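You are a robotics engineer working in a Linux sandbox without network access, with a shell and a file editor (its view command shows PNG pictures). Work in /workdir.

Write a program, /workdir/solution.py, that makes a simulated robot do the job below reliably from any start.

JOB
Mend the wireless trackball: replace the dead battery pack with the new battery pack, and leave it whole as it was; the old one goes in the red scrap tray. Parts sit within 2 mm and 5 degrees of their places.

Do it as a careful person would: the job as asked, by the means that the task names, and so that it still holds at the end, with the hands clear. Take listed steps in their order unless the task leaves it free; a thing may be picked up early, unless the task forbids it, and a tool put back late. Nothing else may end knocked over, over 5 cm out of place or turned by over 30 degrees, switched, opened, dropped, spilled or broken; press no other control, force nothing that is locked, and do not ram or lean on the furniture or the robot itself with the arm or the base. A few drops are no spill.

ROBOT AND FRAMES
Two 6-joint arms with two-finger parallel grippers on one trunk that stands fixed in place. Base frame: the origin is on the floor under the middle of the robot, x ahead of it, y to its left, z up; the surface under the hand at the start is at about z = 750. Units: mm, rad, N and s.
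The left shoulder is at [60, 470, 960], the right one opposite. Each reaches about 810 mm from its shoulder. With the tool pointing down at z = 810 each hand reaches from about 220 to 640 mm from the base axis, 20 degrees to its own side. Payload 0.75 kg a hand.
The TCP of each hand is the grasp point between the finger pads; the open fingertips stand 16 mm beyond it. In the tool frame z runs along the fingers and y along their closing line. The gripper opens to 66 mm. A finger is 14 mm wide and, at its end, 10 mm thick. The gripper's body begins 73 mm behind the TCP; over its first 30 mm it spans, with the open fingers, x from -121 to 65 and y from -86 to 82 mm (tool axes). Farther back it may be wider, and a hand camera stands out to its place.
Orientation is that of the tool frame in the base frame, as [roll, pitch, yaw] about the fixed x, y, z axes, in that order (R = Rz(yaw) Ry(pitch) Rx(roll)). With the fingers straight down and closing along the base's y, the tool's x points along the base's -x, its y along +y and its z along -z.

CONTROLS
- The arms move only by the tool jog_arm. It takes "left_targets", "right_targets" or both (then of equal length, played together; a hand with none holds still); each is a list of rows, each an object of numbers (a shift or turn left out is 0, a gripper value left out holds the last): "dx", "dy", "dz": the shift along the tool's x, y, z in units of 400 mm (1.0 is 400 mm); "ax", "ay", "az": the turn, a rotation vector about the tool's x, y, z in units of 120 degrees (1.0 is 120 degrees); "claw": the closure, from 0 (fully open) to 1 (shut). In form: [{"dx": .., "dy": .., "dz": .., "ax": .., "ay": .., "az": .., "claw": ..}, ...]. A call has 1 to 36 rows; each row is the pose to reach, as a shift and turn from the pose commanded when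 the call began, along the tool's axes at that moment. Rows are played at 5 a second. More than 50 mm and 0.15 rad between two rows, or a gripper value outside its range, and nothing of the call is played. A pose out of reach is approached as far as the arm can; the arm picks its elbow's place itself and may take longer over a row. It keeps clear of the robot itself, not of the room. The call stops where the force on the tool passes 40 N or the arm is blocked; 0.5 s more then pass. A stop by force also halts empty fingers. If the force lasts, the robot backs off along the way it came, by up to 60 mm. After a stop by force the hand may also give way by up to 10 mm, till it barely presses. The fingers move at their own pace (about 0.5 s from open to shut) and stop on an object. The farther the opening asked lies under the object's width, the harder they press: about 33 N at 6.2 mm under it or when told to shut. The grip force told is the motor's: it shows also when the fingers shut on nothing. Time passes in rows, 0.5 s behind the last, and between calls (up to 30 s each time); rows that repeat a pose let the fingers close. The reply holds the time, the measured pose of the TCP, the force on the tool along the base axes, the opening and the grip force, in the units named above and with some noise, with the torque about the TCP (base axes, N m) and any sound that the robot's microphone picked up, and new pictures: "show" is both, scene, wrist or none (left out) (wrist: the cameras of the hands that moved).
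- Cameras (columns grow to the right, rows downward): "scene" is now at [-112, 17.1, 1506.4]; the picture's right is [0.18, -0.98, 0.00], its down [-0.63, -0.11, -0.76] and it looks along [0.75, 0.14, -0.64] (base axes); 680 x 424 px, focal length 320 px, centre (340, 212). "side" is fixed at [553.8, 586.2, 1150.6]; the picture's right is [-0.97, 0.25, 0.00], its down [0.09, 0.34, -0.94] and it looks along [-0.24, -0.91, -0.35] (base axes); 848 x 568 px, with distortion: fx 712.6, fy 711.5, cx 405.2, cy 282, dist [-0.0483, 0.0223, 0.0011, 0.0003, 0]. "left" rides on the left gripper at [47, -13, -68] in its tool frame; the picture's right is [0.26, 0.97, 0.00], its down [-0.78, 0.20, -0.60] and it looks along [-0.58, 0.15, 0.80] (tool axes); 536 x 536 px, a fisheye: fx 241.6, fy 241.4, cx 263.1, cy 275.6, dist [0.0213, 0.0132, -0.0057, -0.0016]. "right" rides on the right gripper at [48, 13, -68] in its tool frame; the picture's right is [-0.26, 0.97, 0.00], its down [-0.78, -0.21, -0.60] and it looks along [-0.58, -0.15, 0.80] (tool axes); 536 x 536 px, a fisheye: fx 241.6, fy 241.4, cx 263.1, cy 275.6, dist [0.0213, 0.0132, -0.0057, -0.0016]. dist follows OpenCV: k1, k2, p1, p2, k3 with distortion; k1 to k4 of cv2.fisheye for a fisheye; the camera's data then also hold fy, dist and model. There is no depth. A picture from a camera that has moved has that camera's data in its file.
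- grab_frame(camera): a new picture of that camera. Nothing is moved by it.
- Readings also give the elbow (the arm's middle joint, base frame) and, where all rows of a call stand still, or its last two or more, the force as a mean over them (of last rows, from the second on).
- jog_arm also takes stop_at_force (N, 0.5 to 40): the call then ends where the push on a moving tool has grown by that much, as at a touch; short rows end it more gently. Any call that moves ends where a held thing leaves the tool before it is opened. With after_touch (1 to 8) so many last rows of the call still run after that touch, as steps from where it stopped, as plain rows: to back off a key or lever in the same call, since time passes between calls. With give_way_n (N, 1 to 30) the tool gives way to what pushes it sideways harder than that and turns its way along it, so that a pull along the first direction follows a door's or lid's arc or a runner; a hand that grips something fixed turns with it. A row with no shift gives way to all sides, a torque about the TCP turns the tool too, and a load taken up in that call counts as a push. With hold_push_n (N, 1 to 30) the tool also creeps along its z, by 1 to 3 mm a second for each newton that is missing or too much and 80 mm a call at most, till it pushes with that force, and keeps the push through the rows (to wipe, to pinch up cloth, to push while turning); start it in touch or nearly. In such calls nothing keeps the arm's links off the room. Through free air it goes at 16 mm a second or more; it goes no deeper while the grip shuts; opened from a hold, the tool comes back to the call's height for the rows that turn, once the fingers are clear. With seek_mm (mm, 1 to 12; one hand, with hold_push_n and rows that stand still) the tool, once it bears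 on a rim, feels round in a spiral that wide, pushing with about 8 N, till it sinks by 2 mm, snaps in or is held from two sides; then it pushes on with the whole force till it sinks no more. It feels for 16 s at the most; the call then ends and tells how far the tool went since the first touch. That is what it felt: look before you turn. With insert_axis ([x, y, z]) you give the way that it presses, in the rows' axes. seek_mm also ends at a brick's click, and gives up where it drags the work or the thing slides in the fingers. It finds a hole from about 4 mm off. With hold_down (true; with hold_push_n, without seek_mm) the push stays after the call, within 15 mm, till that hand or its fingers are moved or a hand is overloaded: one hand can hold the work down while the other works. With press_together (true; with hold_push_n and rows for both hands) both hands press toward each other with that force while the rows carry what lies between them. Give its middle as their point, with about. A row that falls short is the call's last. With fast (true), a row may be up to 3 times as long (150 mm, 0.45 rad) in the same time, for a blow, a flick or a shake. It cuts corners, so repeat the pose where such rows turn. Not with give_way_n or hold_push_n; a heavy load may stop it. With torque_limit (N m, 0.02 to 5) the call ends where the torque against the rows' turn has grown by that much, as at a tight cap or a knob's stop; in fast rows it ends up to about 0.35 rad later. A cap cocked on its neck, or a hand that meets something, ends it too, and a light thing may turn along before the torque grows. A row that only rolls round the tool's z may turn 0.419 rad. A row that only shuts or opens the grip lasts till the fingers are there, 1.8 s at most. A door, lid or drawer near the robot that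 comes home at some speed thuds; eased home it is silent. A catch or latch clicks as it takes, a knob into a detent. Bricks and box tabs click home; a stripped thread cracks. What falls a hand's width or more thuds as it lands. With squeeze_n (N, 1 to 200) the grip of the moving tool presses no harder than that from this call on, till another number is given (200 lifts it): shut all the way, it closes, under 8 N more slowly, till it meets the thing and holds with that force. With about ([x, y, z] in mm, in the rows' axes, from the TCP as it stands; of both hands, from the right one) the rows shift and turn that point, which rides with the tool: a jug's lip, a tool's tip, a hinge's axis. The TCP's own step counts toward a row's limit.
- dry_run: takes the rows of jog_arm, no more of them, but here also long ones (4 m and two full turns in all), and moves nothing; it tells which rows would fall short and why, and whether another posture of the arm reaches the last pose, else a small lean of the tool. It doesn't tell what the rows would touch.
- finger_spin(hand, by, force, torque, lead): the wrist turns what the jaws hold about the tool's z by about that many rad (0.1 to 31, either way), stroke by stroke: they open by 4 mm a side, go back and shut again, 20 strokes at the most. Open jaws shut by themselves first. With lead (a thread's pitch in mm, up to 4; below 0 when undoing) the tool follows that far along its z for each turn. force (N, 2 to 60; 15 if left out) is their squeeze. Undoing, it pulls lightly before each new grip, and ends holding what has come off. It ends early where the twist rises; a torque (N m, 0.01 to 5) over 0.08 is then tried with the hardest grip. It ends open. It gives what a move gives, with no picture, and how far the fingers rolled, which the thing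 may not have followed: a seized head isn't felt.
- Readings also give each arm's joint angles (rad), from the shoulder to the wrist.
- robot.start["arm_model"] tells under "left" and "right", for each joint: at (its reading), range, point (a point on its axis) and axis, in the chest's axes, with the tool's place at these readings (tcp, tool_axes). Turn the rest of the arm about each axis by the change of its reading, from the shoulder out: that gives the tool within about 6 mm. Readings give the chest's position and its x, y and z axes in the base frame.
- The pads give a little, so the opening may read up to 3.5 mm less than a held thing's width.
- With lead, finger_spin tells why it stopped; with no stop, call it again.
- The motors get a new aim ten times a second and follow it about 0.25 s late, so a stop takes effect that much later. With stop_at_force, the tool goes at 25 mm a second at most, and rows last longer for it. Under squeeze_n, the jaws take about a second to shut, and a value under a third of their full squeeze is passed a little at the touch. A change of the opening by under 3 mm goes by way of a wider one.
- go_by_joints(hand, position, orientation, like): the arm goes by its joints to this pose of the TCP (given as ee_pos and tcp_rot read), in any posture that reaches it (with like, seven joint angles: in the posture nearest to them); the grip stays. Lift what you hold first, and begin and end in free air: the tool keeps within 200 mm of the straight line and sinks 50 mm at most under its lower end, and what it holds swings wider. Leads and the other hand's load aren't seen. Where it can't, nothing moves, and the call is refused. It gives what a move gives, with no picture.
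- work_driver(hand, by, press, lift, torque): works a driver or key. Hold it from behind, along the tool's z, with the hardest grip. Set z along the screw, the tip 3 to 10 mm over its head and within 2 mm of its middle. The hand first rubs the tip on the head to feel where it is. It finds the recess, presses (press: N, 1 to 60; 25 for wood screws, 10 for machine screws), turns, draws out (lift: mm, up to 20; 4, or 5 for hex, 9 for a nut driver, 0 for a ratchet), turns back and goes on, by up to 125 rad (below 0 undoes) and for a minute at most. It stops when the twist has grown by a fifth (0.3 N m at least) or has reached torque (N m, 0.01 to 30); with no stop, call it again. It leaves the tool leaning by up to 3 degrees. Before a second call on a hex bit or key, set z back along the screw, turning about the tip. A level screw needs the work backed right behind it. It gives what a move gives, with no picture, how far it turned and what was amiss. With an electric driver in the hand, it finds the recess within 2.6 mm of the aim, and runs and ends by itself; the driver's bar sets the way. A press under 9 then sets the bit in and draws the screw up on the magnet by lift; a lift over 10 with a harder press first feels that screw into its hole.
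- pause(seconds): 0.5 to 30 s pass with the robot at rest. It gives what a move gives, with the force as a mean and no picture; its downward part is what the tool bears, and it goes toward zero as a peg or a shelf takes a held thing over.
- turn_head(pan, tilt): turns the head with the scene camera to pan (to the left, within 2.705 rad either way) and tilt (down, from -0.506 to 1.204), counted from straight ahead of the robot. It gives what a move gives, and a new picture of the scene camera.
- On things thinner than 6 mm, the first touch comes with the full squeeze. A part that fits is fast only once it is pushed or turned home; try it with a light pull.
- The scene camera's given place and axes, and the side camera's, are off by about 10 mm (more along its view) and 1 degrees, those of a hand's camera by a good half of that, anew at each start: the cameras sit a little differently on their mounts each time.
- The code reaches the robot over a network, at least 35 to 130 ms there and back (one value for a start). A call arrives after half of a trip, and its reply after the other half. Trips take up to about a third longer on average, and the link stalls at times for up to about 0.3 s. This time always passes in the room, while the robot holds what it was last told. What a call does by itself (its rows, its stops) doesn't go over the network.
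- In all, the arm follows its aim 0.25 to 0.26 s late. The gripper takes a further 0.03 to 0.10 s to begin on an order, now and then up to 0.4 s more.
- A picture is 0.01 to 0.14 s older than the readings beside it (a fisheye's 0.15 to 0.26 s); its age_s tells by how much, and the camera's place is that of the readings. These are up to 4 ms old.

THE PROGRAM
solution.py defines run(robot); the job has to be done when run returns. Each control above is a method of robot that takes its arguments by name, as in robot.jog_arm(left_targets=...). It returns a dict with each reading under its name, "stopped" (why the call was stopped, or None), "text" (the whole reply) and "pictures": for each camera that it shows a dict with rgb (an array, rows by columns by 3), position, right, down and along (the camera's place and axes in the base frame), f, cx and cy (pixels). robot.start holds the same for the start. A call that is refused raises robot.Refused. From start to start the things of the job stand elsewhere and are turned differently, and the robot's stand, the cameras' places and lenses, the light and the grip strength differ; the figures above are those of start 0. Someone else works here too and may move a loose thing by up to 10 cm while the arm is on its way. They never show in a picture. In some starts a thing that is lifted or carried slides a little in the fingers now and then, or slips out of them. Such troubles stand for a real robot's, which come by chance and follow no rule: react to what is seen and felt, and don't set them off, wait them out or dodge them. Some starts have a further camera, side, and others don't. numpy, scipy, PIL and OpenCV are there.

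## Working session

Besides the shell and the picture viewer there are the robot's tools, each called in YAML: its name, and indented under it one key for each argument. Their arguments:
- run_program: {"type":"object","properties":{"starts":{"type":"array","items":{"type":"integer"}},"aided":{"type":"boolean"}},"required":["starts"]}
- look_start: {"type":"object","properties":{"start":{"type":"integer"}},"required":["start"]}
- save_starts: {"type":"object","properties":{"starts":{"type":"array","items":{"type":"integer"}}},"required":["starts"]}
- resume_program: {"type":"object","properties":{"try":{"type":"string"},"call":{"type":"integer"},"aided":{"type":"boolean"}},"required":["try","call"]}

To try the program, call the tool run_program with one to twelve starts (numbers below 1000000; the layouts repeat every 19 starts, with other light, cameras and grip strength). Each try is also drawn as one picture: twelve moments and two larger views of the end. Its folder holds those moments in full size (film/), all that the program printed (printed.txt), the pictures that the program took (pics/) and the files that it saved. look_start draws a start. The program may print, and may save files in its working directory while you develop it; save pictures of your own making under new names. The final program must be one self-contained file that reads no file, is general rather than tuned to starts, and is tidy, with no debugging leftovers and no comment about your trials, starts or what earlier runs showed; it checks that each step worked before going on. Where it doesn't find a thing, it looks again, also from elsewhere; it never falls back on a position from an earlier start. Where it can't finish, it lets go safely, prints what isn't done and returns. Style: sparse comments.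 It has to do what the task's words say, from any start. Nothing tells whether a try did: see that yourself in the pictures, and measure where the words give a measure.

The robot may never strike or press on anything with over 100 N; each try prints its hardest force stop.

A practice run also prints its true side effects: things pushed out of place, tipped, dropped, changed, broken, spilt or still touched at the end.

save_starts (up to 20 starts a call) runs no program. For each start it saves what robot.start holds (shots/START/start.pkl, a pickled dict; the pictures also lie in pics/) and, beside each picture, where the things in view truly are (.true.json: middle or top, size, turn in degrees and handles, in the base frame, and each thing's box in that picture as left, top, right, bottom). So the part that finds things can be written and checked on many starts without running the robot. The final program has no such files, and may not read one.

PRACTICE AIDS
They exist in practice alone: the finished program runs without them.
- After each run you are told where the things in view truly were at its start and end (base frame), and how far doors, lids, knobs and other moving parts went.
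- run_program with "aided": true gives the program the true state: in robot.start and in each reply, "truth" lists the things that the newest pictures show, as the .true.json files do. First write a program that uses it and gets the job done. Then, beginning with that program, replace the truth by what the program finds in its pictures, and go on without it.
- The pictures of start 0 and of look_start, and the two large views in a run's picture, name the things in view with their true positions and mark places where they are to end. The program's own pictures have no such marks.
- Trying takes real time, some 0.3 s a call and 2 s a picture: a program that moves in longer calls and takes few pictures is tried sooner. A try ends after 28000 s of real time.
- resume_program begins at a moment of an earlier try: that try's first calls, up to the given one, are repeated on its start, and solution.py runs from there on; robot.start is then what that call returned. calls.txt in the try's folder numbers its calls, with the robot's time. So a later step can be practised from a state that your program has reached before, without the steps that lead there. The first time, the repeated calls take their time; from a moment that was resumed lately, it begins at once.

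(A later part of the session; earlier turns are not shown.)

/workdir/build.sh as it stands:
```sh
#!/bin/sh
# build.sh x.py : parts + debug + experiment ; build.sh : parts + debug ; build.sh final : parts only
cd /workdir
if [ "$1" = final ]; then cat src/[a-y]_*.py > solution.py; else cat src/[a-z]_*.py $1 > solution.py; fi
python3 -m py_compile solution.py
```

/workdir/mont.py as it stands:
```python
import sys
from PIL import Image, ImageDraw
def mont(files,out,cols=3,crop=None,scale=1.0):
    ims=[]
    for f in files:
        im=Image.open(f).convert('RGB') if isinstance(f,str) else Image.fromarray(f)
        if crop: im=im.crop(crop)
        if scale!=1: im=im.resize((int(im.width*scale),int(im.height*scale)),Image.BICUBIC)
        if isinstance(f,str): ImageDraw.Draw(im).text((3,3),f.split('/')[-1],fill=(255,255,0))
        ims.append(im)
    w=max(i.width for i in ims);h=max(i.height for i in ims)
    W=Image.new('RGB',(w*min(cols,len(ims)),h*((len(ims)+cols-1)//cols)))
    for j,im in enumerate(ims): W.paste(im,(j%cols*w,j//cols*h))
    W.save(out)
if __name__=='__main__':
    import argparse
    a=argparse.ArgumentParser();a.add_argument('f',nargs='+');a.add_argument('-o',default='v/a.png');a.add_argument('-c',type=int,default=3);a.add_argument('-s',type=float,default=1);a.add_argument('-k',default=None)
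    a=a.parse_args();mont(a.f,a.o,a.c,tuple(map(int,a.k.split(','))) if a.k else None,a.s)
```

View /workdir/v/a.png

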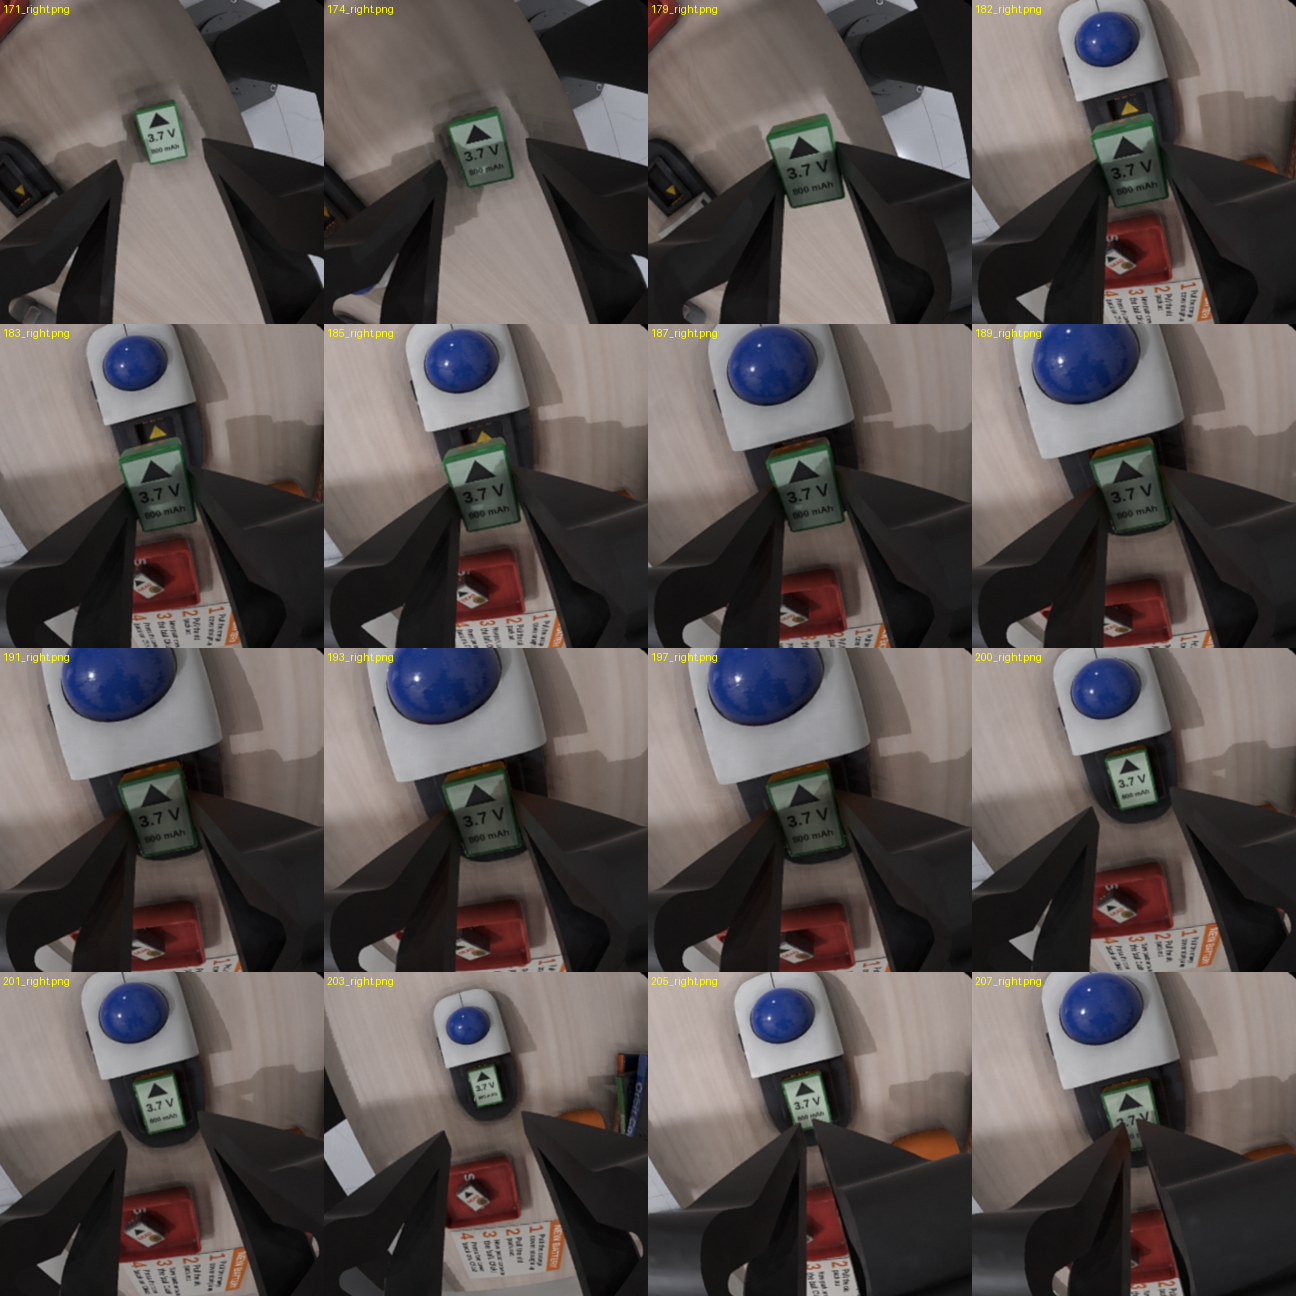

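```bash
cd /workdir; python3 mont.py $(ls runs/041_start1020/pics/*.png | grep -v scene | awk -F/ '{n=$NF+0; if (n>=216 && n<=238) print}') -c 4 -s 0.9 -k 90,60,450,420; tail -12 runs/041_start1020/calls.txt; ls runs/041_start1020/pics | grep png | tail -4
```

```text
264 395.0 s jog_arm
265 395.1 s grab_frame
266 397.3 s jog_arm
267 397.4 s grab_frame
268 400.6 s jog_arm
269 400.7 s grab_frame
270 402.8 s jog_arm
271 402.9 s grab_frame
272 404.7 s jog_arm
273 406.5 s jog_arm
274 408.1 s jog_arm
275 411.4 s jog_arm
300_right.png
302_right.png
304_right.png
306_right.png
```

View /workdir/v/a.png

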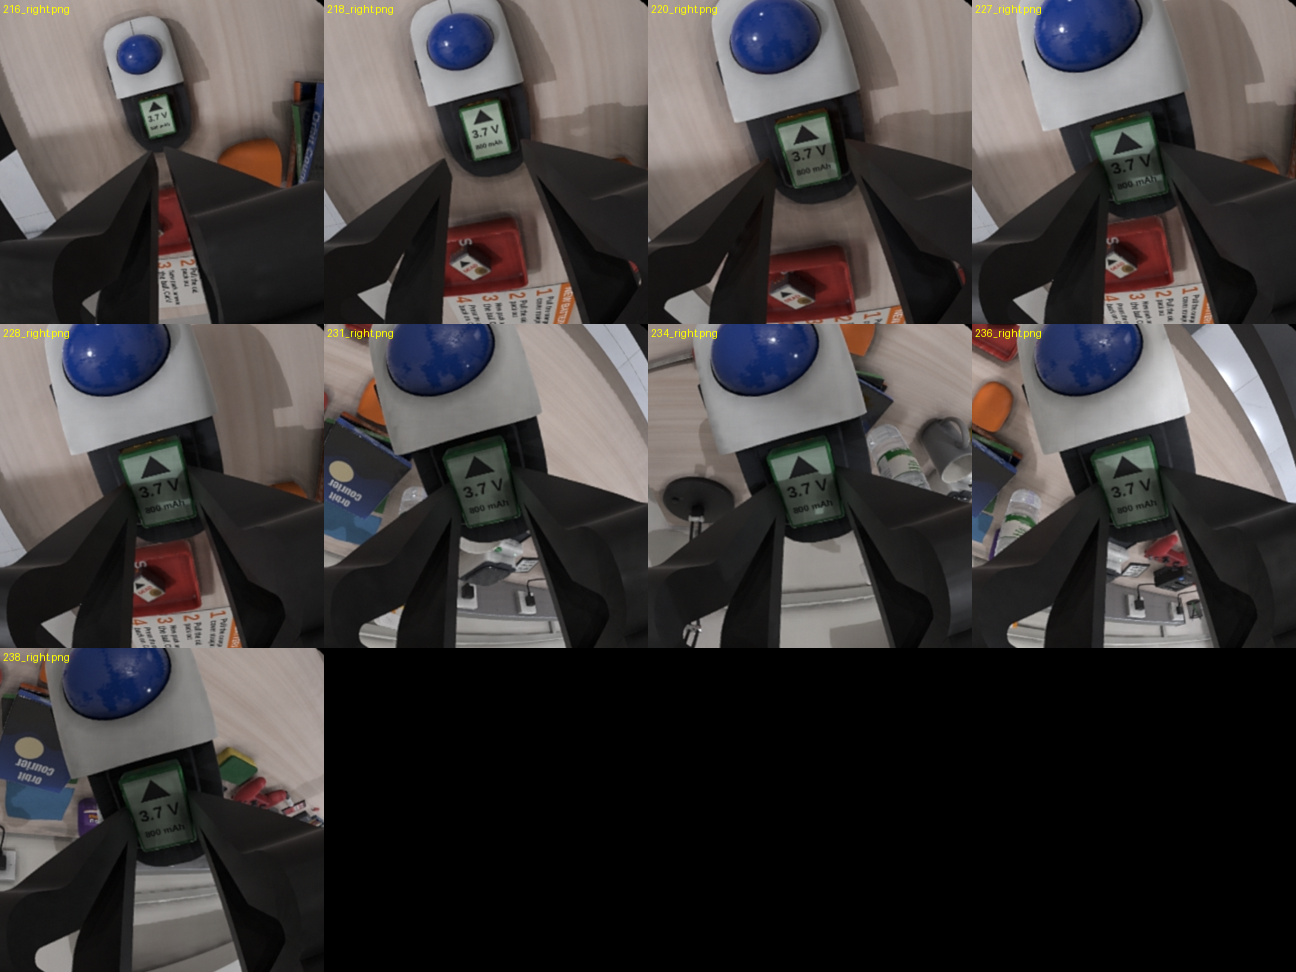

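```bash
cd /workdir; cp solution.py final_v3.py; rm -rf src_v3; cp -r src src_v3; cat src/z_debug.py; cat lg.sh ev.sh; ./build.sh
```

```text
# ---------------------------------------------------------------- debug
import pickle as _pk, time as _tm, traceback as _tb
from PIL import Image as _Im
np.set_printoptions(precision=2,suppress=True,linewidth=200)
_log=open('log.txt','w');_st=dict(t=0,n=0,fit=None,g=[])
def say(*a): print('%6.1f'%_st['t'],*a,file=_log,flush=True)
def deg(T): return np.degrees(rotvec(T))
def show(T): return '%s %s'%(T[:3,3].round(1),np.degrees(Rotation.from_matrix(T[:3,:3]).as_euler('xyz')).round(0))
def tw(x): return None if x is None else '%s %s'%(x[:3].round(1),np.degrees(x[3:]).round(1))
def _wrap(cls,name,after=None,before=None):
    f=getattr(cls,name)
    def g(*a,**k):
        if before: before(*a,**k)
        r=f(*a,**k)
        if after: after(r,*a,**k)
        return r
    setattr(cls,name,g)
def _take(r,s,reply):
    _st['t']=reply.get('clock',_st['t'])
    if s.side+'_mean force' in reply: _st['reply']=reply
    if reply.get('heard') or reply.get('stopped'): say('   !!',reply.get('heard') or '',reply.get('stopped') or '')
_wrap(Arm,'listen',_take)
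def _move(r,s,goal,*a,**k):
    F=np.array(_st.get('reply',{}).get(s.side+'_mean force',[0,0,0]))
    say('move',s.side[0],s.pose[:3,3].round(1),'err',(s.pose[:3,3]-goal[:3,3]).round(1),deg(s.pose@inv(goal)).round(1),'Fz',F[2].round(),'op',s.opening,'push %s'%k['push'] if k.get('push') is not None else '')
_wrap(Arm,'move',_move)
_wrap(Arm,'grip',lambda r,s,*a,**k:say('grip',s.side[0],a,s.opening,s.pose[:3,3].round(1)))
def draw(pic,mesh,T,others,S=320):
    P,n,c=outline(pic,mesh,T,others);u=pic.project(apply(T,P));U=pic.project(apply(T,mesh.points))
    m=(U.min(0)+U.max(0))/2;h=min((U.max(0)-U.min(0)).max()/2+25,300);k=S/2/h
    M=np.array([[k,0,-k*(m[0]-h)],[0,k,-k*(m[1]-h)]]);im=cv2.warpAffine(pic.rgb.astype(np.uint8),M,(S,S),flags=cv2.INTER_CUBIC)
    if len(u)>1:
        for a,e,g in zip(u,*match(pic,u,n,c,3)): cv2.circle(im,tuple(int(round(v*16)) for v in M@[*a,1]),12,(0,255,0) if g>.15 and abs(e)<1.2 else (255,0,255),-1,cv2.LINE_AA,4)
    return im
def _dump(pic,mesh,T,others,q):
    _st['n']+=1
    im=draw(pic,mesh,T,others);cv2.putText(im,'%d t%.0f q%.2f'%(_st['n'],_st['t'],q),(3,310),0,.5,(255,255,0),1)
    _Im.fromarray(im).save('fit%03d.jpg'%_st['n'],quality=88);return '#%d'%_st['n']
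_fit=fit
def fit(pic,mesh,prior,spread,others=(),*a,**k):
    r=_fit(pic,mesh,prior,spread,others,*a,**k);_st['g'].append((pic,mesh,r[0],list(others),r[2]));return r
def _clear(*a,**k): _st['g']=[];_st['c']=_tm.process_time()
def _best():
    return (max(_st['g'],key=lambda e:e[4]) if _st['g'] else None)
def _sight(r,s,arm,thing,*a,**k):
    b=_best()
    say('   sight',arm.side[0],thing.name,show(thing.pose)+' perched'*thing.perched if r else 'NONE','q',[round(float(e[4]),2) for e in _st['g'][:1]+sorted(_st['g'][1:],key=lambda e:-e[4])[:2]],_dump(*b) if b else '','%.1fs'%(_tm.process_time()-_st['c']),'b',(arm.bias*1000).round().astype(int))
_wrap(Job,'sight',_sight,_clear)
def _feel0(s,arm,*a,**k): _clear();_st['h']=arm.in_hand
def _feel(r,s,arm,*a,**k):
    b=_best();say('   feel',show(arm.grasp@TIP),'q %.2f'%b[4],_dump(*b));d=untwist(inv(_st['h'])@arm.in_hand)
    if norm(d[:3])>3.5 or norm(d[3:])>.1: say('   !! shifted',arm.held.name,tw(d))
_wrap(Job,'feel',_feel,_feel0)
def _seated(r,s,part,*a): say('   seated',r,tw(untwist(inv(s.body.pose@part.seat)@part.pose)),'q %.2f'%_st['g'][-1][4],_dump(*_st['g'][-1]))
_wrap(Job,'is_seated',_seated)
_wrap(Job,'plan_station',lambda r,s:say('station',r[0].side,r[1] and (r[1][0].side,show(r[1][2][0]),show(r[1][2][1]))))
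_wrap(Job,'free_place',lambda r,s,*a,**k:say('free place',show(r),'%.1fs'%(_tm.process_time()-_st['c'])),_clear)
_wrap(Job,'in_tray',lambda r,s,*a,**k:say('in tray',r))
_wrap(Job,'suits_seat',lambda r,s,arm:r or say('   !! unsuited',show(arm.grasp@TIP)))
for _n in 'begin set_up pull put_back recover leave locate pick_up set_aside lay_in_tray lower_into_seat survey slide press_home lower_and_let_go'.split():
    _wrap(Job,_n,before=lambda s,*a,_n=_n,**k:say('==',_n,*[getattr(x,'name',None) or getattr(x,'side','') for x in a]))
def _chart(r,s,pics,body):
    im=np.dstack([255*(s.to_tall==0),np.clip(s.to_things*4,0,255),255*(Chart.beside(body)<0)]).astype(np.uint8)
    _Im.fromarray(im[::-1,::-1]).save('chart%03d.png'%_st['t'])
_wrap(Chart,'__init__',_chart)
_wrap(Trouble,'__init__',before=lambda s,*a:say('** TROUBLE',*a))
_search=search
def search(pic,mesh,rest,centre,radius,*a,**k):
    t=_tm.process_time();r=_search(pic,mesh,rest,centre,radius,*a,**k);say('      search',np.array(centre[:2]).round(),radius,['%.2f (%.0f,%.0f) %.0f'%(s,*T[:2,3],np.degrees(heading(T))) for s,T in r[:2]],'%.1fs'%(_tm.process_time()-t));return r
_looks=[]
def _look(pic,s):
    _looks.append(dict(t=_st['t'],side=s.side,place=pic.place.copy(),mount=s.mount,opening=s.opening,q=s.q.copy(),bias=s.bias.copy(),held=s.held and s.held.name,in_hand=s.in_hand));_pk.dump(_looks,open('looks.pkl','wb'))
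_wrap(Arm,'look',_look)
#!/bin/bash
# lg.sh run [from] [to] : log between times
awk -v a=${2:-0} -v b=${3:-99999} '$1>=a && $1<=b' /workdir/runs/$1/log.txt | sed 's/  */ /g; s/\[ /[/g' | cut -c1-${W:-130}
#!/bin/bash
# events of all starts of a run
for d in /workdir/runs/$1*; do echo "--- $(basename $d) t=$(tail -1 $d/log.txt | awk '{print $1}'): $(grep '\*\*\|!!\|press_home\|set_aside\|== slide\|pick_up' $d/log.txt | sed "s/  */ /g; s/\[ /[/g; s/!! //; s/== //; s/\.[0-9] / /; s/; the commanded pose is now the measured one//" | cut -c1-${W:-100} | tr '\n' ';')"; done
```

run_program:
  starts: [1020]

```text
start 1020: the program ran to its end; ended at 368 s after 253 calls; force stops 0; side effects: none; picture: runs/042_start1020/film.png
truly, at the start (base frame, mm): wireless trackball middle [406.0, -59.0, 772.0], turned -104.0 degrees; new battery pack middle [269.0, -28.0, 757.0], turned 163.0 degrees; palm cover middle [376.0, -52.0, 775.0], turned -104.0 degrees; red scrap tray top [340.0, -185.0, 754.0], turned -90.0 degrees; mug middle [560.0, 95.0, 797.0], turned -150.0 degrees; lid middle [620.0, -5.0, 960.0], turned -90.0 degrees; sponge middle [518.0, 225.0, 766.0]; water bottle middle [620.0, -5.0, 856.0], turned -90.0 degrees; print button middle [632.0, 204.0, 803.0], slid to -0.0 (shut 0.0, open 2.0); scrap tray middle [340.0, -185.0, 760.0], turned -90.0 degrees; red game controller right stick middle [571.0, 369.0, 801.0], turned to 0.0 degrees (shut -22.0, open 22.0); label printer lid middle [709.0, 230.0, 833.0], turned to -0.0 degrees (shut 0.0, open 105.0); label printer middle [673.0, 230.0, 788.0], turned -90.0 degrees; instruction card middle [363.0, -328.0, 751.0], turned -95.0 degrees; game case middle [600.0, -136.0, 785.0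], turned -101.0 degrees; red game controller middle [557.0, 395.0, 771.0], turned -90.0 degrees
truly, at the end (base frame, mm): wireless trackball middle [409.0, -59.0, 772.0], turned -105.0 degrees; new battery pack middle [386.0, -53.0, 765.0], turned -105.0 degrees; palm cover middle [379.0, -51.0, 775.0], turned -106.0 degrees; dead battery pack middle [341.0, -183.0, 761.0], turned 15.0 degrees; red scrap tray top [340.0, -185.0, 754.0], turned -90.0 degrees; instruction card middle [363.0, -328.0, 751.0], turned -95.0 degrees; scrap tray middle [340.0, -185.0, 760.0], turned -90.0 degrees; cross screwdriver middle [525.0, -315.0, 765.0], turned -76.0 degrees; red game controller right stick middle [571.0, 369.0, 801.0], turned to 0.0 degrees (shut -22.0, open 22.0); red game controller middle [557.0, 395.0, 771.0], turned -90.0 degrees; marker pen middle [525.0, 560.0, 759.0], turned -102.0 degrees; sponge middle [518.0, 225.0, 766.0]
truly, parts that move: print button slides from 0 (shut) to 2 (open) mm: -0 at the start, -0 to -0 on the way, -0 at the end; red game controller right stick turns from -22 (shut) to 22 (open) degrees: 0 at the start, 0 to 0 on the way, 0 at the end; label printer lid turns from 0 (shut) to 105 (open) degrees: -0 at the start, -0 to -0 on the way, -0 at the end; red game controller direction pad slides from 0 (shut) to 2 (open) mm: -0 at the start, -0 to -0 on the way, -0 at the end; red game controller left stick turns from -22 (shut) to 22 (open) degrees: 0 at the start, 0 to 0 on the way, 0 at the end; clone button slides from 0 (shut) to 2 (open) mm: -0 at the start, -0 to -0 on the way, -0 at the end; red game controller button 2 slides from 0 (shut) to 2 (open) mm: -0 at the start, -0 to -0 on the way, -0 at the end; red game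 controller button 3 slides from 0 (shut) to 2 (open) mm: -0 at the start, -0 to -0 on the way, -0 at the end
Done.
```

```bash
cd /workdir; W=150 ./lg.sh 042_start1020 245 285 | grep -v search | head -50; cat > solution.py <<'EOF'
def run(robot):
    print("heard:", robot.start.get("heard"), "| clock", robot.start.get("clock"))
    r = robot.grab_frame(camera="right")
    print("heard next:", r.get("heard"))
    for t in r.get("truth", []):
        if "new" in str(t.get("name")) or "trackball" in str(t.get("name")):
            print({k: v for k, v in t.items() if k in ("name", "middle", "turn")})
EOF
```

```text
 245.8 move r [385.9 -59.6 783.4] err [-0.6 -0.1 -2.1] [-0.3 0.1 0.1] Fz 3.0 op 23.3 
 245.8 sight r trackball [385.4 -32.5 750. ] [0. 0. 3.] q [0.85] #55 0.1s b [0 15 -31 12 40 -27]
 245.8 feel [0.2 -0.8 -2.7] [179. -2. 90.] q 0.90 #56
 248.4 move r [388.5 -59. 780.1] err [1.5 1.4 1.5] [0.4 -0.2 -0. ] Fz 15.0 op 23.3 push 12
 249.4 sight r trackball [387.2 -31.7 750. ] [0. 0. 3.] q [0.87] #57 0.1s b [0 14 -30 9 42 -31]
 249.4 feel [0.2 -1.4 -2.8] [179. 0. 91.] q 0.91 #58
 249.4 seated True [-0.3 0.6 1.9] [2.2 -0.3 0.1] q 0.91 #59
 251.5 grip r (33.3,) 33.3 [388.3 -58.8 780.9]
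 253.1 move r [388. -59.1 827.1] err [-0.3 -0.2 2.1] [0. -0.1 -0.3] Fz -4.0 op 33.3 
 253.1 sight r trackball [384.7 -32.7 750. ] [0. 0. 2.] q [0.92] #60 0.2s b [0 14 -28 9 42 -31]
 253.1 == press_home new pack
 253.1 sight r trackball [384.6 -32.7 750. ] [0. 0. 2.] q [0.92] #61 0.1s b [0 14 -29 9 42 -31]
 253.1 seated True [0.1 -0. 0.1] [-0. -1.2 0.5] q 0.89 #62
 255.3 move r [387.2 -62.9 887.2] err [1.6 -0.8 -0.3] [-0.1 -0.1 0.1] Fz -1.0 op 33.3 
 255.3 sight r trackball [384.6 -33.2 750. ] [0. 0. 1.] q [0.93] #63 0.1s b [0 14 -26 10 42 -19]
 257.3 move r [385.6 -60.3 832.5] err [0.4 2.2 0.1] [0.3 -0.2 -0. ] Fz 3.0 op 4.6 
 257.3 sight r trackball [384.7 -32.6 750. ] [0. 0. 1.] q [0.94] #64 0.1s b [0 13 -25 11 41 -16]
 259.4 move r [384.8 -61.6 803. ] err [-0.5 0.3 -0.4] [-0.1 0.1 -0.1] Fz 2.0 op 4.6 
 259.4 sight r trackball [384.6 -32.5 750. ] [0. 0. 1.] q [0.93] #65 0.2s b [0 12 -25 12 41 -14]
 261.2 move r [384.4 -61.8 791.8] err [-0.5 0. 0.4] [-0.1 0.2 0.1] Fz 2.0 op 4.6 
 262.8 !! snap 
 262.8 move r [384.8 -61.4 789. ] err [-0.1 0.4 1.5] [0.2 -0. 0.1] Fz 8.0 op 4.6 push 0
 264.0 move r [387. -59.9 790.7] err [2. 2. 3.3] [0.4 -0.4 -0.3] Fz 2.0 op 4.6 push 0
 265.6 move r [386.6 -59.3 827.3] err [-0.3 0.6 2.3] [0.1 0.1 -0.3] Fz -4.0 op 4.6 
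 265.6 == pick_up cover
 265.6 == locate cover
 267.4 move r [387.1 -59. 880.7] err [0.5 0.3 0.7] [-0. -0. 0.1] Fz -4.0 op 4.6 
 271.1 move r [259.8 -399.5 997.7] err [-0.2 0.5 -2.3] [0.3 -0.2 0.1] Fz 1.0 op 65.7 
 273.9 move l [256.9 116.8 1001.2] err [-1.2 5.6 1.2] [-0.1 0.1 -0. ] Fz -2.0 op 65.8 
 276.1 move l [276.9 86.8 879.1] err [0.7 2. -0.9] [0.1 0.1 0.4] Fz 1.0 op 65.8 
 276.1 sight l cover [294.8 49.6 762. ] [0. 0. 2.] q [0.92] #66 0.0s b [0 -15 19 2 -31 27]
 276.1 == locate cover right
 279.2 move l [258.2 402.6 999.3] err [-1.8 2.6 -0.7] [0.2 0.4 0.2] Fz 1.0 op 65.8 
 282.6 move r [266.7 -8.4 1001.1] err [-1.7 0.4 1.1] [-0.1 -0.1 0.1] Fz -3.0 op 65.7 
 284.8 move r [272.3 34.2 880.1] err [-1.5 0.7 0.1] [0.2 0.1 0.3] Fz -1.0 op 65.7 
 284.8 sight r cover [289.2 62.7 762. ] [0. 0. 2.] q [0.95] #67 0.0s b [0 9 -26 9 45 -14]
```

resume_program:
  try: "041_start1020"
  call: 183
  aided: true

```text
start 1020: the program ran to its end; ended at 273 s after 1 calls; force stops 0; side effects: none; picture: runs/043_start1020/film.png
truly, at the start (base frame, mm): wireless trackball middle [406.0, -59.0, 772.0], turned -104.0 degrees; new battery pack middle [269.0, -28.0, 757.0], turned 163.0 degrees; palm cover middle [376.0, -52.0, 775.0], turned -104.0 degrees; red scrap tray top [340.0, -185.0, 754.0], turned -90.0 degrees; mug middle [560.0, 95.0, 797.0], turned -150.0 degrees; lid middle [620.0, -5.0, 960.0], turned -90.0 degrees; sponge middle [518.0, 225.0, 766.0]; water bottle middle [620.0, -5.0, 856.0], turned -90.0 degrees; print button middle [632.0, 204.0, 803.0], slid to -0.0 (shut 0.0, open 2.0); scrap tray middle [340.0, -185.0, 760.0], turned -90.0 degrees; red game controller right stick middle [571.0, 369.0, 801.0], turned to 0.0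 degrees (shut -22.0, open 22.0); label printer lid middle [709.0, 230.0, 833.0], turned to -0.0 degrees (shut 0.0, open 105.0); label printer middle [673.0, 230.0, 788.0], turned -90.0 degrees; instruction card middle [363.0, -328.0, 751.0], turned -95.0 degrees; game case middle [600.0, -136.0, 785.0], turned -101.0 degrees; red game controller middle [557.0, 395.0, 771.0], turned -90.0 degrees
truly, at the end (base frame, mm): wireless trackball middle [385.0, -36.0, 772.0], turned -1.0 degrees; new battery pack middle [385.0, -60.0, 765.0], turned -1.0 degrees; palm cover middle [458.0, -140.0, 764.0], turned -91.0 degrees; dead battery pack middle [340.0, -185.0, 761.0], turned 27.0 degrees; red scrap tray top [340.0, -185.0, 754.0], turned -90.0 degrees; scrap tray middle [340.0, -185.0, 760.0], turned -90.0 degrees; game case middle [600.0, -136.0, 785.0], turned -101.0 degrees; game case middle [600.0, -133.0, 771.0], turned -84.0 degrees; game case middle [600.0, -130.0, 757.0], turned -95.0 degrees; water bottle middle [620.0, -5.0, 856.0], turned -90.0 degrees; mug middle [560.0, 95.0, 797.0], turned -150.0 degrees; instruction card middle [363.0, -328.0, 751.0], turned -95.0 degrees; lid middle [620.0, -5.0, 960.0], turned -90.0 degrees; cross screwdriver middle [525.0, -315.0, 765.0], turned -76.0 degrees; sponge middle [518.0, 225.0, 766.0]; print button middle [632.0, 204.0, 803.0], slid to -0.0 (shut 0.0, open 2.0)
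truly, parts that move: print button slides from 0 (shut) to 2 (open) mm: -0 at the start, -0 to -0 on the way, -0 at the end; red game controller right stick turns from -22 (shut) to 22 (open) degrees: 0 at the start, 0 to 0 on the way, 0 at the end; label printer lid turns from 0 (shut) to 105 (open) degrees: -0 at the start, -0 to -0 on the way, -0 at the end; red game controller direction pad slides from 0 (shut) to 2 (open) mm: -0 at the start, -0 to -0 on the way, -0 at the end; red game controller left stick turns from -22 (shut) to 22 (open) degrees: 0 at the start, 0 to 0 on the way, 0 at the end; clone button slides from 0 (shut) to 2 (open) mm: -0 at the start, -0 to -0 on the way, -0 at the end
heard: None | clock 272.5
heard next: None
{'name': 'wireless trackball'}
{'name': 'new battery pack'}
```

```bash
cd /workdir; cat > solution.py <<'EOF'
def run(robot):
    print("heard:", robot.start.get("heard"), "| clock", robot.start.get("clock"), robot.start.get("right_ee_pos"), robot.start.get("right_mean force"))
    r = robot.grab_frame(camera="right")
    print("heard next:", r.get("heard"))
    print([{k: v for k, v in t.items() if k != "box"} for t in r.get("truth", []) if "new" in str(t.get("name"))])
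EOF
```

```text
(no output)
```

resume_program:
  try: "041_start1020"
  call: 179
  aided: true

```text
start 1020: the program ran to its end; ended at 266 s after 1 calls; force stops 0; side effects: tb pack is still touched; picture: runs/044_start1020/film.png
truly, at the start (base frame, mm): wireless trackball middle [406.0, -59.0, 772.0], turned -104.0 degrees; new battery pack middle [269.0, -28.0, 757.0], turned 163.0 degrees; palm cover middle [376.0, -52.0, 775.0], turned -104.0 degrees; red scrap tray top [340.0, -185.0, 754.0], turned -90.0 degrees; mug middle [560.0, 95.0, 797.0], turned -150.0 degrees; lid middle [620.0, -5.0, 960.0], turned -90.0 degrees; sponge middle [518.0, 225.0, 766.0]; water bottle middle [620.0, -5.0, 856.0], turned -90.0 degrees; print button middle [632.0, 204.0, 803.0], slid to -0.0 (shut 0.0, open 2.0); scrap tray middle [340.0, -185.0, 760.0], turned -90.0 degrees; red game controller right stick middle [571.0, 369.0, 801.0], turned to 0.0 degrees (shut -22.0, open 22.0); label printer lid middle [709.0, 230.0, 833.0], turned to -0.0 degrees (shut 0.0, open 105.0); label printer middle [673.0, 230.0, 788.0], turned -90.0 degrees; instruction card middle [363.0, -328.0, 751.0], turned -95.0 degrees; game case middle [600.0, -136.0, 785.0], turned -101.0 degrees; red game controller middle [557.0, 395.0, 771.0], turned -90.0 degrees
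truly, at the end (base frame, mm): wireless trackball middle [385.0, -36.0, 772.0], turned -1.0 degrees; new battery pack middle [384.0, -60.0, 766.0], turned -1.0 degrees; palm cover middle [458.0, -140.0, 764.0], turned -91.0 degrees; dead battery pack middle [340.0, -185.0, 761.0], turned 27.0 degrees; red scrap tray top [340.0, -185.0, 754.0], turned -90.0 degrees; scrap tray middle [340.0, -185.0, 760.0], turned -90.0 degrees; game case middle [600.0, -133.0, 771.0], turned -84.0 degrees; game case middle [600.0, -136.0, 785.0], turned -101.0 degrees; game case middle [600.0, -130.0, 757.0], turned -95.0 degrees; water bottle middle [620.0, -5.0, 856.0], turned -90.0 degrees; mug middle [560.0, 95.0, 797.0], turned -150.0 degrees; instruction card middle [363.0, -328.0, 751.0], turned -95.0 degrees; cross screwdriver middle [525.0, -315.0, 765.0], turned -76.0 degrees; lid middle [620.0, -5.0, 960.0], turned -90.0 degrees; sponge middle [518.0, 225.0, 766.0]; print button middle [632.0, 204.0, 803.0], slid to -0.0 (shut 0.0, open 2.0)
truly, parts that move: print button slides from 0 (shut) to 2 (open) mm: -0 at the start, -0 to -0 on the way, -0 at the end; red game controller right stick turns from -22 (shut) to 22 (open) degrees: 0 at the start, 0 to 0 on the way, 0 at the end; label printer lid turns from 0 (shut) to 105 (open) degrees: -0 at the start, -0 to -0 on the way, -0 at the end; red game controller direction pad slides from 0 (shut) to 2 (open) mm: -0 at the start, -0 to -0 on the way, -0 at the end; red game controller left stick turns from -22 (shut) to 22 (open) degrees: 0 at the start, 0 to 0 on the way, 0 at the end; clone button slides from 0 (shut) to 2 (open) mm: -0 at the start, -0 to -0 on the way, -0 at the end
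heard: None | clock 265.5 [382.9, -65.1, 789.2] [-0.91, -1.35, 3.01]
heard next: None
[{'name': 'new battery pack', 'centre': [384.0, -60.0, 766.0], 'size': [24.0, 34.0, 14.0], 'yaw': -1.0, 'tilt': 3, 'foot_top_z': [758.0, 774.0]}]
```

resume_program:
  try: "041_start1020"
  call: 181
  aided: true

```text
start 1020: the program ran to its end; ended at 269 s after 1 calls; force stops 0; side effects: tb pack is still touched; picture: runs/045_start1020/film.png
truly, at the start (base frame, mm): wireless trackball middle [406.0, -59.0, 772.0], turned -104.0 degrees; new battery pack middle [269.0, -28.0, 757.0], turned 163.0 degrees; palm cover middle [376.0, -52.0, 775.0], turned -104.0 degrees; red scrap tray top [340.0, -185.0, 754.0], turned -90.0 degrees; mug middle [560.0, 95.0, 797.0], turned -150.0 degrees; lid middle [620.0, -5.0, 960.0], turned -90.0 degrees; sponge middle [518.0, 225.0, 766.0]; water bottle middle [620.0, -5.0, 856.0], turned -90.0 degrees; print button middle [632.0, 204.0, 803.0], slid to -0.0 (shut 0.0, open 2.0); scrap tray middle [340.0, -185.0, 760.0], turned -90.0 degrees; red game controller right stick middle [571.0, 369.0, 801.0], turned to 0.0 degrees (shut -22.0, open 22.0); label printer lid middle [709.0, 230.0, 833.0], turned to -0.0 degrees (shut 0.0, open 105.0); label printer middle [673.0, 230.0, 788.0], turned -90.0 degrees; instruction card middle [363.0, -328.0, 751.0], turned -95.0 degrees; game case middle [600.0, -136.0, 785.0], turned -101.0 degrees; red game controller middle [557.0, 395.0, 771.0], turned -90.0 degrees
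truly, at the end (base frame, mm): wireless trackball middle [385.0, -36.0, 772.0], turned -1.0 degrees; new battery pack middle [384.0, -60.0, 765.0], turned -1.0 degrees; palm cover middle [458.0, -140.0, 764.0], turned -91.0 degrees; dead battery pack middle [340.0, -185.0, 761.0], turned 27.0 degrees; red scrap tray top [340.0, -185.0, 754.0], turned -90.0 degrees; scrap tray middle [340.0, -185.0, 760.0], turned -90.0 degrees; game case middle [600.0, -133.0, 771.0], turned -84.0 degrees; game case middle [600.0, -136.0, 785.0], turned -101.0 degrees; game case middle [600.0, -130.0, 757.0], turned -95.0 degrees; water bottle middle [620.0, -5.0, 856.0], turned -90.0 degrees; mug middle [560.0, 95.0, 797.0], turned -150.0 degrees; instruction card middle [363.0, -328.0, 751.0], turned -95.0 degrees; cross screwdriver middle [525.0, -315.0, 765.0], turned -76.0 degrees; lid middle [620.0, -5.0, 960.0], turned -90.0 degrees; sponge middle [518.0, 225.0, 766.0]; red game controller right stick middle [571.0, 369.0, 801.0], turned to 0.0 degrees (shut -22.0, open 22.0)
truly, parts that move: print button slides from 0 (shut) to 2 (open) mm: -0 at the start, -0 to -0 on the way, -0 at the end; red game controller right stick turns from -22 (shut) to 22 (open) degrees: 0 at the start, 0 to 0 on the way, 0 at the end; label printer lid turns from 0 (shut) to 105 (open) degrees: -0 at the start, -0 to -0 on the way, -0 at the end
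heard: None | clock 268.7 [383.1, -65.1, 788.7] [-3.16, -2.6, 17.06]
heard next: None
[{'name': 'new battery pack', 'centre': [384.0, -60.0, 765.0], 'size': [24.0, 34.0, 14.0], 'yaw': -1.0, 'tilt': 0, 'foot_top_z': [758.0, 773.0]}]
```

resume_program:
  try: "041_start1020"
  call: 180
  aided: true

```text
start 1020: the program ran to its end; ended at 267 s after 1 calls; force stops 0; side effects: tb pack is still touched; picture: runs/046_start1020/film.png
truly, at the start (base frame, mm): wireless trackball middle [406.0, -59.0, 772.0], turned -104.0 degrees; new battery pack middle [269.0, -28.0, 757.0], turned 163.0 degrees; palm cover middle [376.0, -52.0, 775.0], turned -104.0 degrees; red scrap tray top [340.0, -185.0, 754.0], turned -90.0 degrees; mug middle [560.0, 95.0, 797.0], turned -150.0 degrees; lid middle [620.0, -5.0, 960.0], turned -90.0 degrees; sponge middle [518.0, 225.0, 766.0]; water bottle middle [620.0, -5.0, 856.0], turned -90.0 degrees; print button middle [632.0, 204.0, 803.0], slid to -0.0 (shut 0.0, open 2.0); scrap tray middle [340.0, -185.0, 760.0], turned -90.0 degrees; red game controller right stick middle [571.0, 369.0, 801.0], turned to 0.0 degrees (shut -22.0, open 22.0); label printer lid middle [709.0, 230.0, 833.0], turned to -0.0 degrees (shut 0.0, open 105.0); label printer middle [673.0, 230.0, 788.0], turned -90.0 degrees; instruction card middle [363.0, -328.0, 751.0], turned -95.0 degrees; game case middle [600.0, -136.0, 785.0], turned -101.0 degrees; red game controller middle [557.0, 395.0, 771.0], turned -90.0 degrees
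truly, at the end (base frame, mm): wireless trackball middle [385.0, -36.0, 772.0], turned -1.0 degrees; new battery pack middle [384.0, -60.0, 765.0], turned -1.0 degrees; palm cover middle [458.0, -140.0, 764.0], turned -91.0 degrees; dead battery pack middle [340.0, -185.0, 761.0], turned 27.0 degrees; red scrap tray top [340.0, -185.0, 754.0], turned -90.0 degrees; scrap tray middle [340.0, -185.0, 760.0], turned -90.0 degrees; game case middle [600.0, -133.0, 771.0], turned -84.0 degrees; game case middle [600.0, -136.0, 785.0], turned -101.0 degrees; game case middle [600.0, -130.0, 757.0], turned -95.0 degrees; water bottle middle [620.0, -5.0, 856.0], turned -90.0 degrees; mug middle [560.0, 95.0, 797.0], turned -150.0 degrees; instruction card middle [363.0, -328.0, 751.0], turned -95.0 degrees; cross screwdriver middle [525.0, -315.0, 765.0], turned -76.0 degrees; lid middle [620.0, -5.0, 960.0], turned -90.0 degrees; sponge middle [518.0, 225.0, 766.0]; red game controller right stick middle [571.0, 369.0, 801.0], turned to 0.0 degrees (shut -22.0, open 22.0)
truly, parts that move: print button slides from 0 (shut) to 2 (open) mm: -0 at the start, -0 to -0 on the way, -0 at the end; red game controller right stick turns from -22 (shut) to 22 (open) degrees: 0 at the start, 0 to 0 on the way, 0 at the end; label printer lid turns from 0 (shut) to 105 (open) degrees: -0 at the start, -0 to -0 on the way, -0 at the end
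heard: snap | clock 266.7 [383.0, -65.0, 789.0] [-0.86, -1.09, 3.5]
heard next: None
[{'name': 'new battery pack', 'centre': [384.0, -60.0, 765.0], 'size': [24.0, 34.0, 14.0], 'yaw': -1.0, 'tilt': 0, 'foot_top_z': [758.0, 773.0]}]
```

```bash
cd /workdir; for d in runs/0[0-4]*; do [ -f $d/log.txt ] && echo "$(basename $d) $(grep '!!' $d/log.txt | grep -o 'snap\|pop\|thud\|click\|crack[a-z]*' | tr '\n' ' ')"; done | awk '{k=$0; sub(/^[^ ]* /,"",k); n[k]++; e[k]=$1} END {for (k in n) print n[k], k, e[k]}' | sort -rn | head -20; sed -n 95,135p runs/041_start1020/calls.txt | awk '{printf "%s:%s:%s ", $1,$2,substr($4,1,4)}'; echo; W=110 ./lg.sh 042_start1020 165 200 | grep -v 'search\|sight\|feel'
```

```text
43 pop pop snap snap  042_start1020
15  034_start0
13 pop pop  037_start9
7 pop pop snap  038_start9
2 pop  022_start2
1 pop snap snap pop pop  020_start2
1 pop snap pop pop snap snap  040_start1011
1 pop pop thud  028_start4
1 pop pop snap thud snap  039_start11
1 pop pop snap pop snap snap  027_start17
95:150.8:grab 96:154.5:jog_ 97:157.5:jog_ 98:157.6:grab 99:159.5:jog_ 100:159.6:grab 101:164.9:jog_ 102:165.0:grab 103:166.9:jog_ 104:167.0:grab 105:168.9:jog_ 106:169.0:grab 107:170.8:jog_ 108:172.2:jog_ 109:173.8:jog_ 110:177.8:jog_ 111:177.9:grab 112:180.1:jog_ 113:180.2:grab 114:182.1:jog_ 115:184.5:jog_ 116:187.1:jog_ 117:189.3:jog_ 118:190.8:jog_ 119:194.8:jog_ 120:196.2:jog_ 121:196.3:grab 122:199.0:jog_ 123:199.1:grab 124:199.2:grab 125:201.3:jog_ 126:201.4:grab 127:203.5:jog_ 128:205.1:jog_ 129:206.9:jog_ 130:208.3:jog_ 131:212.4:jog_ 132:212.5:grab 133:214.1:jog_ 134:214.2:grab 135:214.3:grab 
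 165.7 move l [387.4 45.8 855.6] err [2.7 0.4 -0.3] [0.2 0.1 0.8] Fz 2.0 op 36.2 
 167.9 move l [391.2 1.8 823.6] err [-0.4 0.1 0.7] [-0.1 -0.2 0.1] Fz 3.0 op 36.2 
 169.9 move l [392.5 -8.7 806.7] err [0.5 -0.3 -1.2] [0.1 -0.1 0.1] Fz 3.0 op 36.2 
 172.1 !! pop 
 172.1 move l [393.5 -9.2 797.5] err [1.4 -0.8 -3.4] [-0.3 0.3 0.2] Fz 11.0 op 35.8 push 14
 174.7 move r [383.7 -64.2 808.9] err [2.9 1.3 2.8] [0.3 -0.3 -0.2] Fz -5.0 op 23.3 push 0
 176.7 move l [393.1 20.6 855.3] err [0.8 1.6 -2.1] [0.3 -0.4 -0.1] Fz -5.0 op 35.8 
 178.1 move l [393.4 21.1 878.5] err [0.3 0.5 -1.5] [0.3 -0. 0.1] Fz -4.0 op 35.8 
 182.2 move l [259. 397.8 998.8] err [-1. -2.2 -1.2] [-0.1 0.3 -0.7] Fz 2.0 op 65.8 
 183.6 move r [386.7 -59.7 830. ] err [1.7 2.7 2.2] [0. 0.2 0.2] Fz -4.0 op 23.3 
 183.6 == lay_in_tray right
 186.2 move r [341. -177.2 849.2] err [1.1 2.4 1.7] [0.5 -0.6 -0.1] Fz -2.0 op 23.3 
 188.8 move r [335.9 -186.3 801.6] err [0.9 0.5 -0.1] [0. -0.2 0. ] Fz 2.0 op 23.3 
 191.0 move r [336.4 -184.8 778.6] err [0.8 1.4 0.6] [0.2 -0.1 -0. ] Fz 7.0 op 23.3 push 0
 192.6 grip r (33.3,) 32.9 [336.6 -184.5 778.9]
 194.4 move r [338.6 -182.1 826.7] err [2. 2.5 1.7] [0.3 -0. -0.2] Fz -5.0 op 32.9 
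 194.4 == locate scrap tray
 195.6 move r [341.1 -180.2 842. ] err [2.6 1.9 2. ] [0.3 -0.4 0. ] Fz -4.0 op 32.9 
```

resume_program:
  try: "041_start1020"
  call: 165
  aided: true

```text
start 1020: the program ran to its end; ended at 252 s after 1 calls; force stops 0; side effects: tb body is still touched; tb pack is still touched; picture: runs/047_start1020/film.png
truly, at the start (base frame, mm): wireless trackball middle [406.0, -59.0, 772.0], turned -104.0 degrees; new battery pack middle [269.0, -28.0, 757.0], turned 163.0 degrees; palm cover middle [376.0, -52.0, 775.0], turned -104.0 degrees; red scrap tray top [340.0, -185.0, 754.0], turned -90.0 degrees; mug middle [560.0, 95.0, 797.0], turned -150.0 degrees; lid middle [620.0, -5.0, 960.0], turned -90.0 degrees; sponge middle [518.0, 225.0, 766.0]; water bottle middle [620.0, -5.0, 856.0], turned -90.0 degrees; print button middle [632.0, 204.0, 803.0], slid to -0.0 (shut 0.0, open 2.0); scrap tray middle [340.0, -185.0, 760.0], turned -90.0 degrees; red game controller right stick middle [571.0, 369.0, 801.0], turned to 0.0 degrees (shut -22.0, open 22.0); label printer lid middle [709.0, 230.0, 833.0], turned to -0.0 degrees (shut 0.0, open 105.0); label printer middle [673.0, 230.0, 788.0], turned -90.0 degrees; instruction card middle [363.0, -328.0, 751.0], turned -95.0 degrees; game case middle [600.0, -136.0, 785.0], turned -101.0 degrees; red game controller middle [557.0, 395.0, 771.0], turned -90.0 degrees
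truly, at the end (base frame, mm): wireless trackball middle [385.0, -36.0, 772.0], turned -1.0 degrees; new battery pack middle [385.0, -62.0, 768.0], turned 0.0 degrees; palm cover middle [458.0, -140.0, 764.0], turned -91.0 degrees; dead battery pack middle [340.0, -185.0, 761.0], turned 27.0 degrees; red scrap tray top [340.0, -185.0, 754.0], turned -90.0 degrees; scrap tray middle [340.0, -185.0, 760.0], turned -90.0 degrees; game case middle [600.0, -133.0, 771.0], turned -84.0 degrees; game case middle [600.0, -130.0, 757.0], turned -95.0 degrees; game case middle [600.0, -136.0, 785.0], turned -101.0 degrees; water bottle middle [620.0, -5.0, 856.0], turned -90.0 degrees; mug middle [560.0, 95.0, 797.0], turned -150.0 degrees; instruction card middle [363.0, -328.0, 751.0], turned -95.0 degrees; cross screwdriver middle [525.0, -315.0, 765.0], turned -76.0 degrees; lid middle [620.0, -5.0, 960.0], turned -90.0 degrees; sponge middle [518.0, 225.0, 766.0]; print button middle [632.0, 204.0, 803.0], slid to -0.0 (shut 0.0, open 2.0)
truly, parts that move: print button slides from 0 (shut) to 2 (open) mm: -0 at the start, -0 to -0 on the way, -0 at the end; red game controller right stick turns from -22 (shut) to 22 (open) degrees: 0 at the start, 0 to 0 on the way, 0 at the end; label printer lid turns from 0 (shut) to 105 (open) degrees: -0 at the start, -0 to -0 on the way, -0 at the end; red game controller direction pad slides from 0 (shut) to 2 (open) mm: -0 at the start, -0 to -0 on the way, -0 at the end; red game controller left stick turns from -22 (shut) to 22 (open) degrees: 0 at the start, 0 to 0 on the way, 0 at the end; clone button slides from 0 (shut) to 2 (open) mm: -0 at the start, -0 to -0 on the way, -0 at the end
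heard: None | clock 251.8 [383.7, -63.6, 779.8] [-2.33, -1.79, 15.57]
heard next: None
[{'name': 'new battery pack', 'centre': [385.0, -62.0, 768.0], 'size': [24.0, 34.0, 14.0], 'yaw': 0.0, 'tilt': 9, 'foot_top_z': [759.0, 778.0]}]
```

resume_program:
  try: "041_start1020"
  call: 168
  aided: true

```text
start 1020: the program ran to its end; ended at 255 s after 1 calls; force stops 0; side effects: none; picture: runs/048_start1020/film.png
truly, at the start (base frame, mm): wireless trackball middle [406.0, -59.0, 772.0], turned -104.0 degrees; new battery pack middle [269.0, -28.0, 757.0], turned 163.0 degrees; palm cover middle [376.0, -52.0, 775.0], turned -104.0 degrees; red scrap tray top [340.0, -185.0, 754.0], turned -90.0 degrees; mug middle [560.0, 95.0, 797.0], turned -150.0 degrees; lid middle [620.0, -5.0, 960.0], turned -90.0 degrees; sponge middle [518.0, 225.0, 766.0]; water bottle middle [620.0, -5.0, 856.0], turned -90.0 degrees; print button middle [632.0, 204.0, 803.0], slid to -0.0 (shut 0.0, open 2.0); scrap tray middle [340.0, -185.0, 760.0], turned -90.0 degrees; red game controller right stick middle [571.0, 369.0, 801.0], turned to 0.0 degrees (shut -22.0, open 22.0); label printer lid middle [709.0, 230.0, 833.0], turned to -0.0 degrees (shut 0.0, open 105.0); label printer middle [673.0, 230.0, 788.0], turned -90.0 degrees; instruction card middle [363.0, -328.0, 751.0], turned -95.0 degrees; game case middle [600.0, -136.0, 785.0], turned -101.0 degrees; red game controller middle [557.0, 395.0, 771.0], turned -90.0 degrees
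truly, at the end (base frame, mm): wireless trackball middle [385.0, -36.0, 772.0], turned -1.0 degrees; new battery pack middle [384.0, -62.0, 768.0], turned 0.0 degrees; palm cover middle [458.0, -140.0, 764.0], turned -91.0 degrees; dead battery pack middle [340.0, -185.0, 761.0], turned 27.0 degrees; red scrap tray top [340.0, -185.0, 754.0], turned -90.0 degrees; scrap tray middle [340.0, -185.0, 760.0], turned -90.0 degrees; game case middle [600.0, -133.0, 771.0], turned -84.0 degrees; game case middle [600.0, -130.0, 757.0], turned -95.0 degrees; game case middle [600.0, -136.0, 785.0], turned -101.0 degrees; water bottle middle [620.0, -5.0, 856.0], turned -90.0 degrees; mug middle [560.0, 95.0, 797.0], turned -150.0 degrees; instruction card middle [363.0, -328.0, 751.0], turned -95.0 degrees; cross screwdriver middle [525.0, -315.0, 765.0], turned -76.0 degrees; lid middle [620.0, -5.0, 960.0], turned -90.0 degrees; sponge middle [518.0, 225.0, 766.0]; red game controller right stick middle [571.0, 369.0, 801.0], turned to 0.0 degrees (shut -22.0, open 22.0)
truly, parts that move: print button slides from 0 (shut) to 2 (open) mm: -0 at the start, -0 to -0 on the way, -0 at the end; red game controller right stick turns from -22 (shut) to 22 (open) degrees: 0 at the start, 0 to 0 on the way, 0 at the end; label printer lid turns from 0 (shut) to 105 (open) degrees: -0 at the start, -0 to -0 on the way, -0 at the end
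heard: None | clock 254.7 [383.2, -63.2, 780.4] [1.37, 2.24, -1.07]
heard next: None
[{'name': 'new battery pack', 'centre': [384.0, -62.0, 768.0], 'size': [24.0, 34.0, 14.0], 'yaw': 0.0, 'tilt': 11, 'foot_top_z': [758.0, 778.0]}]
```

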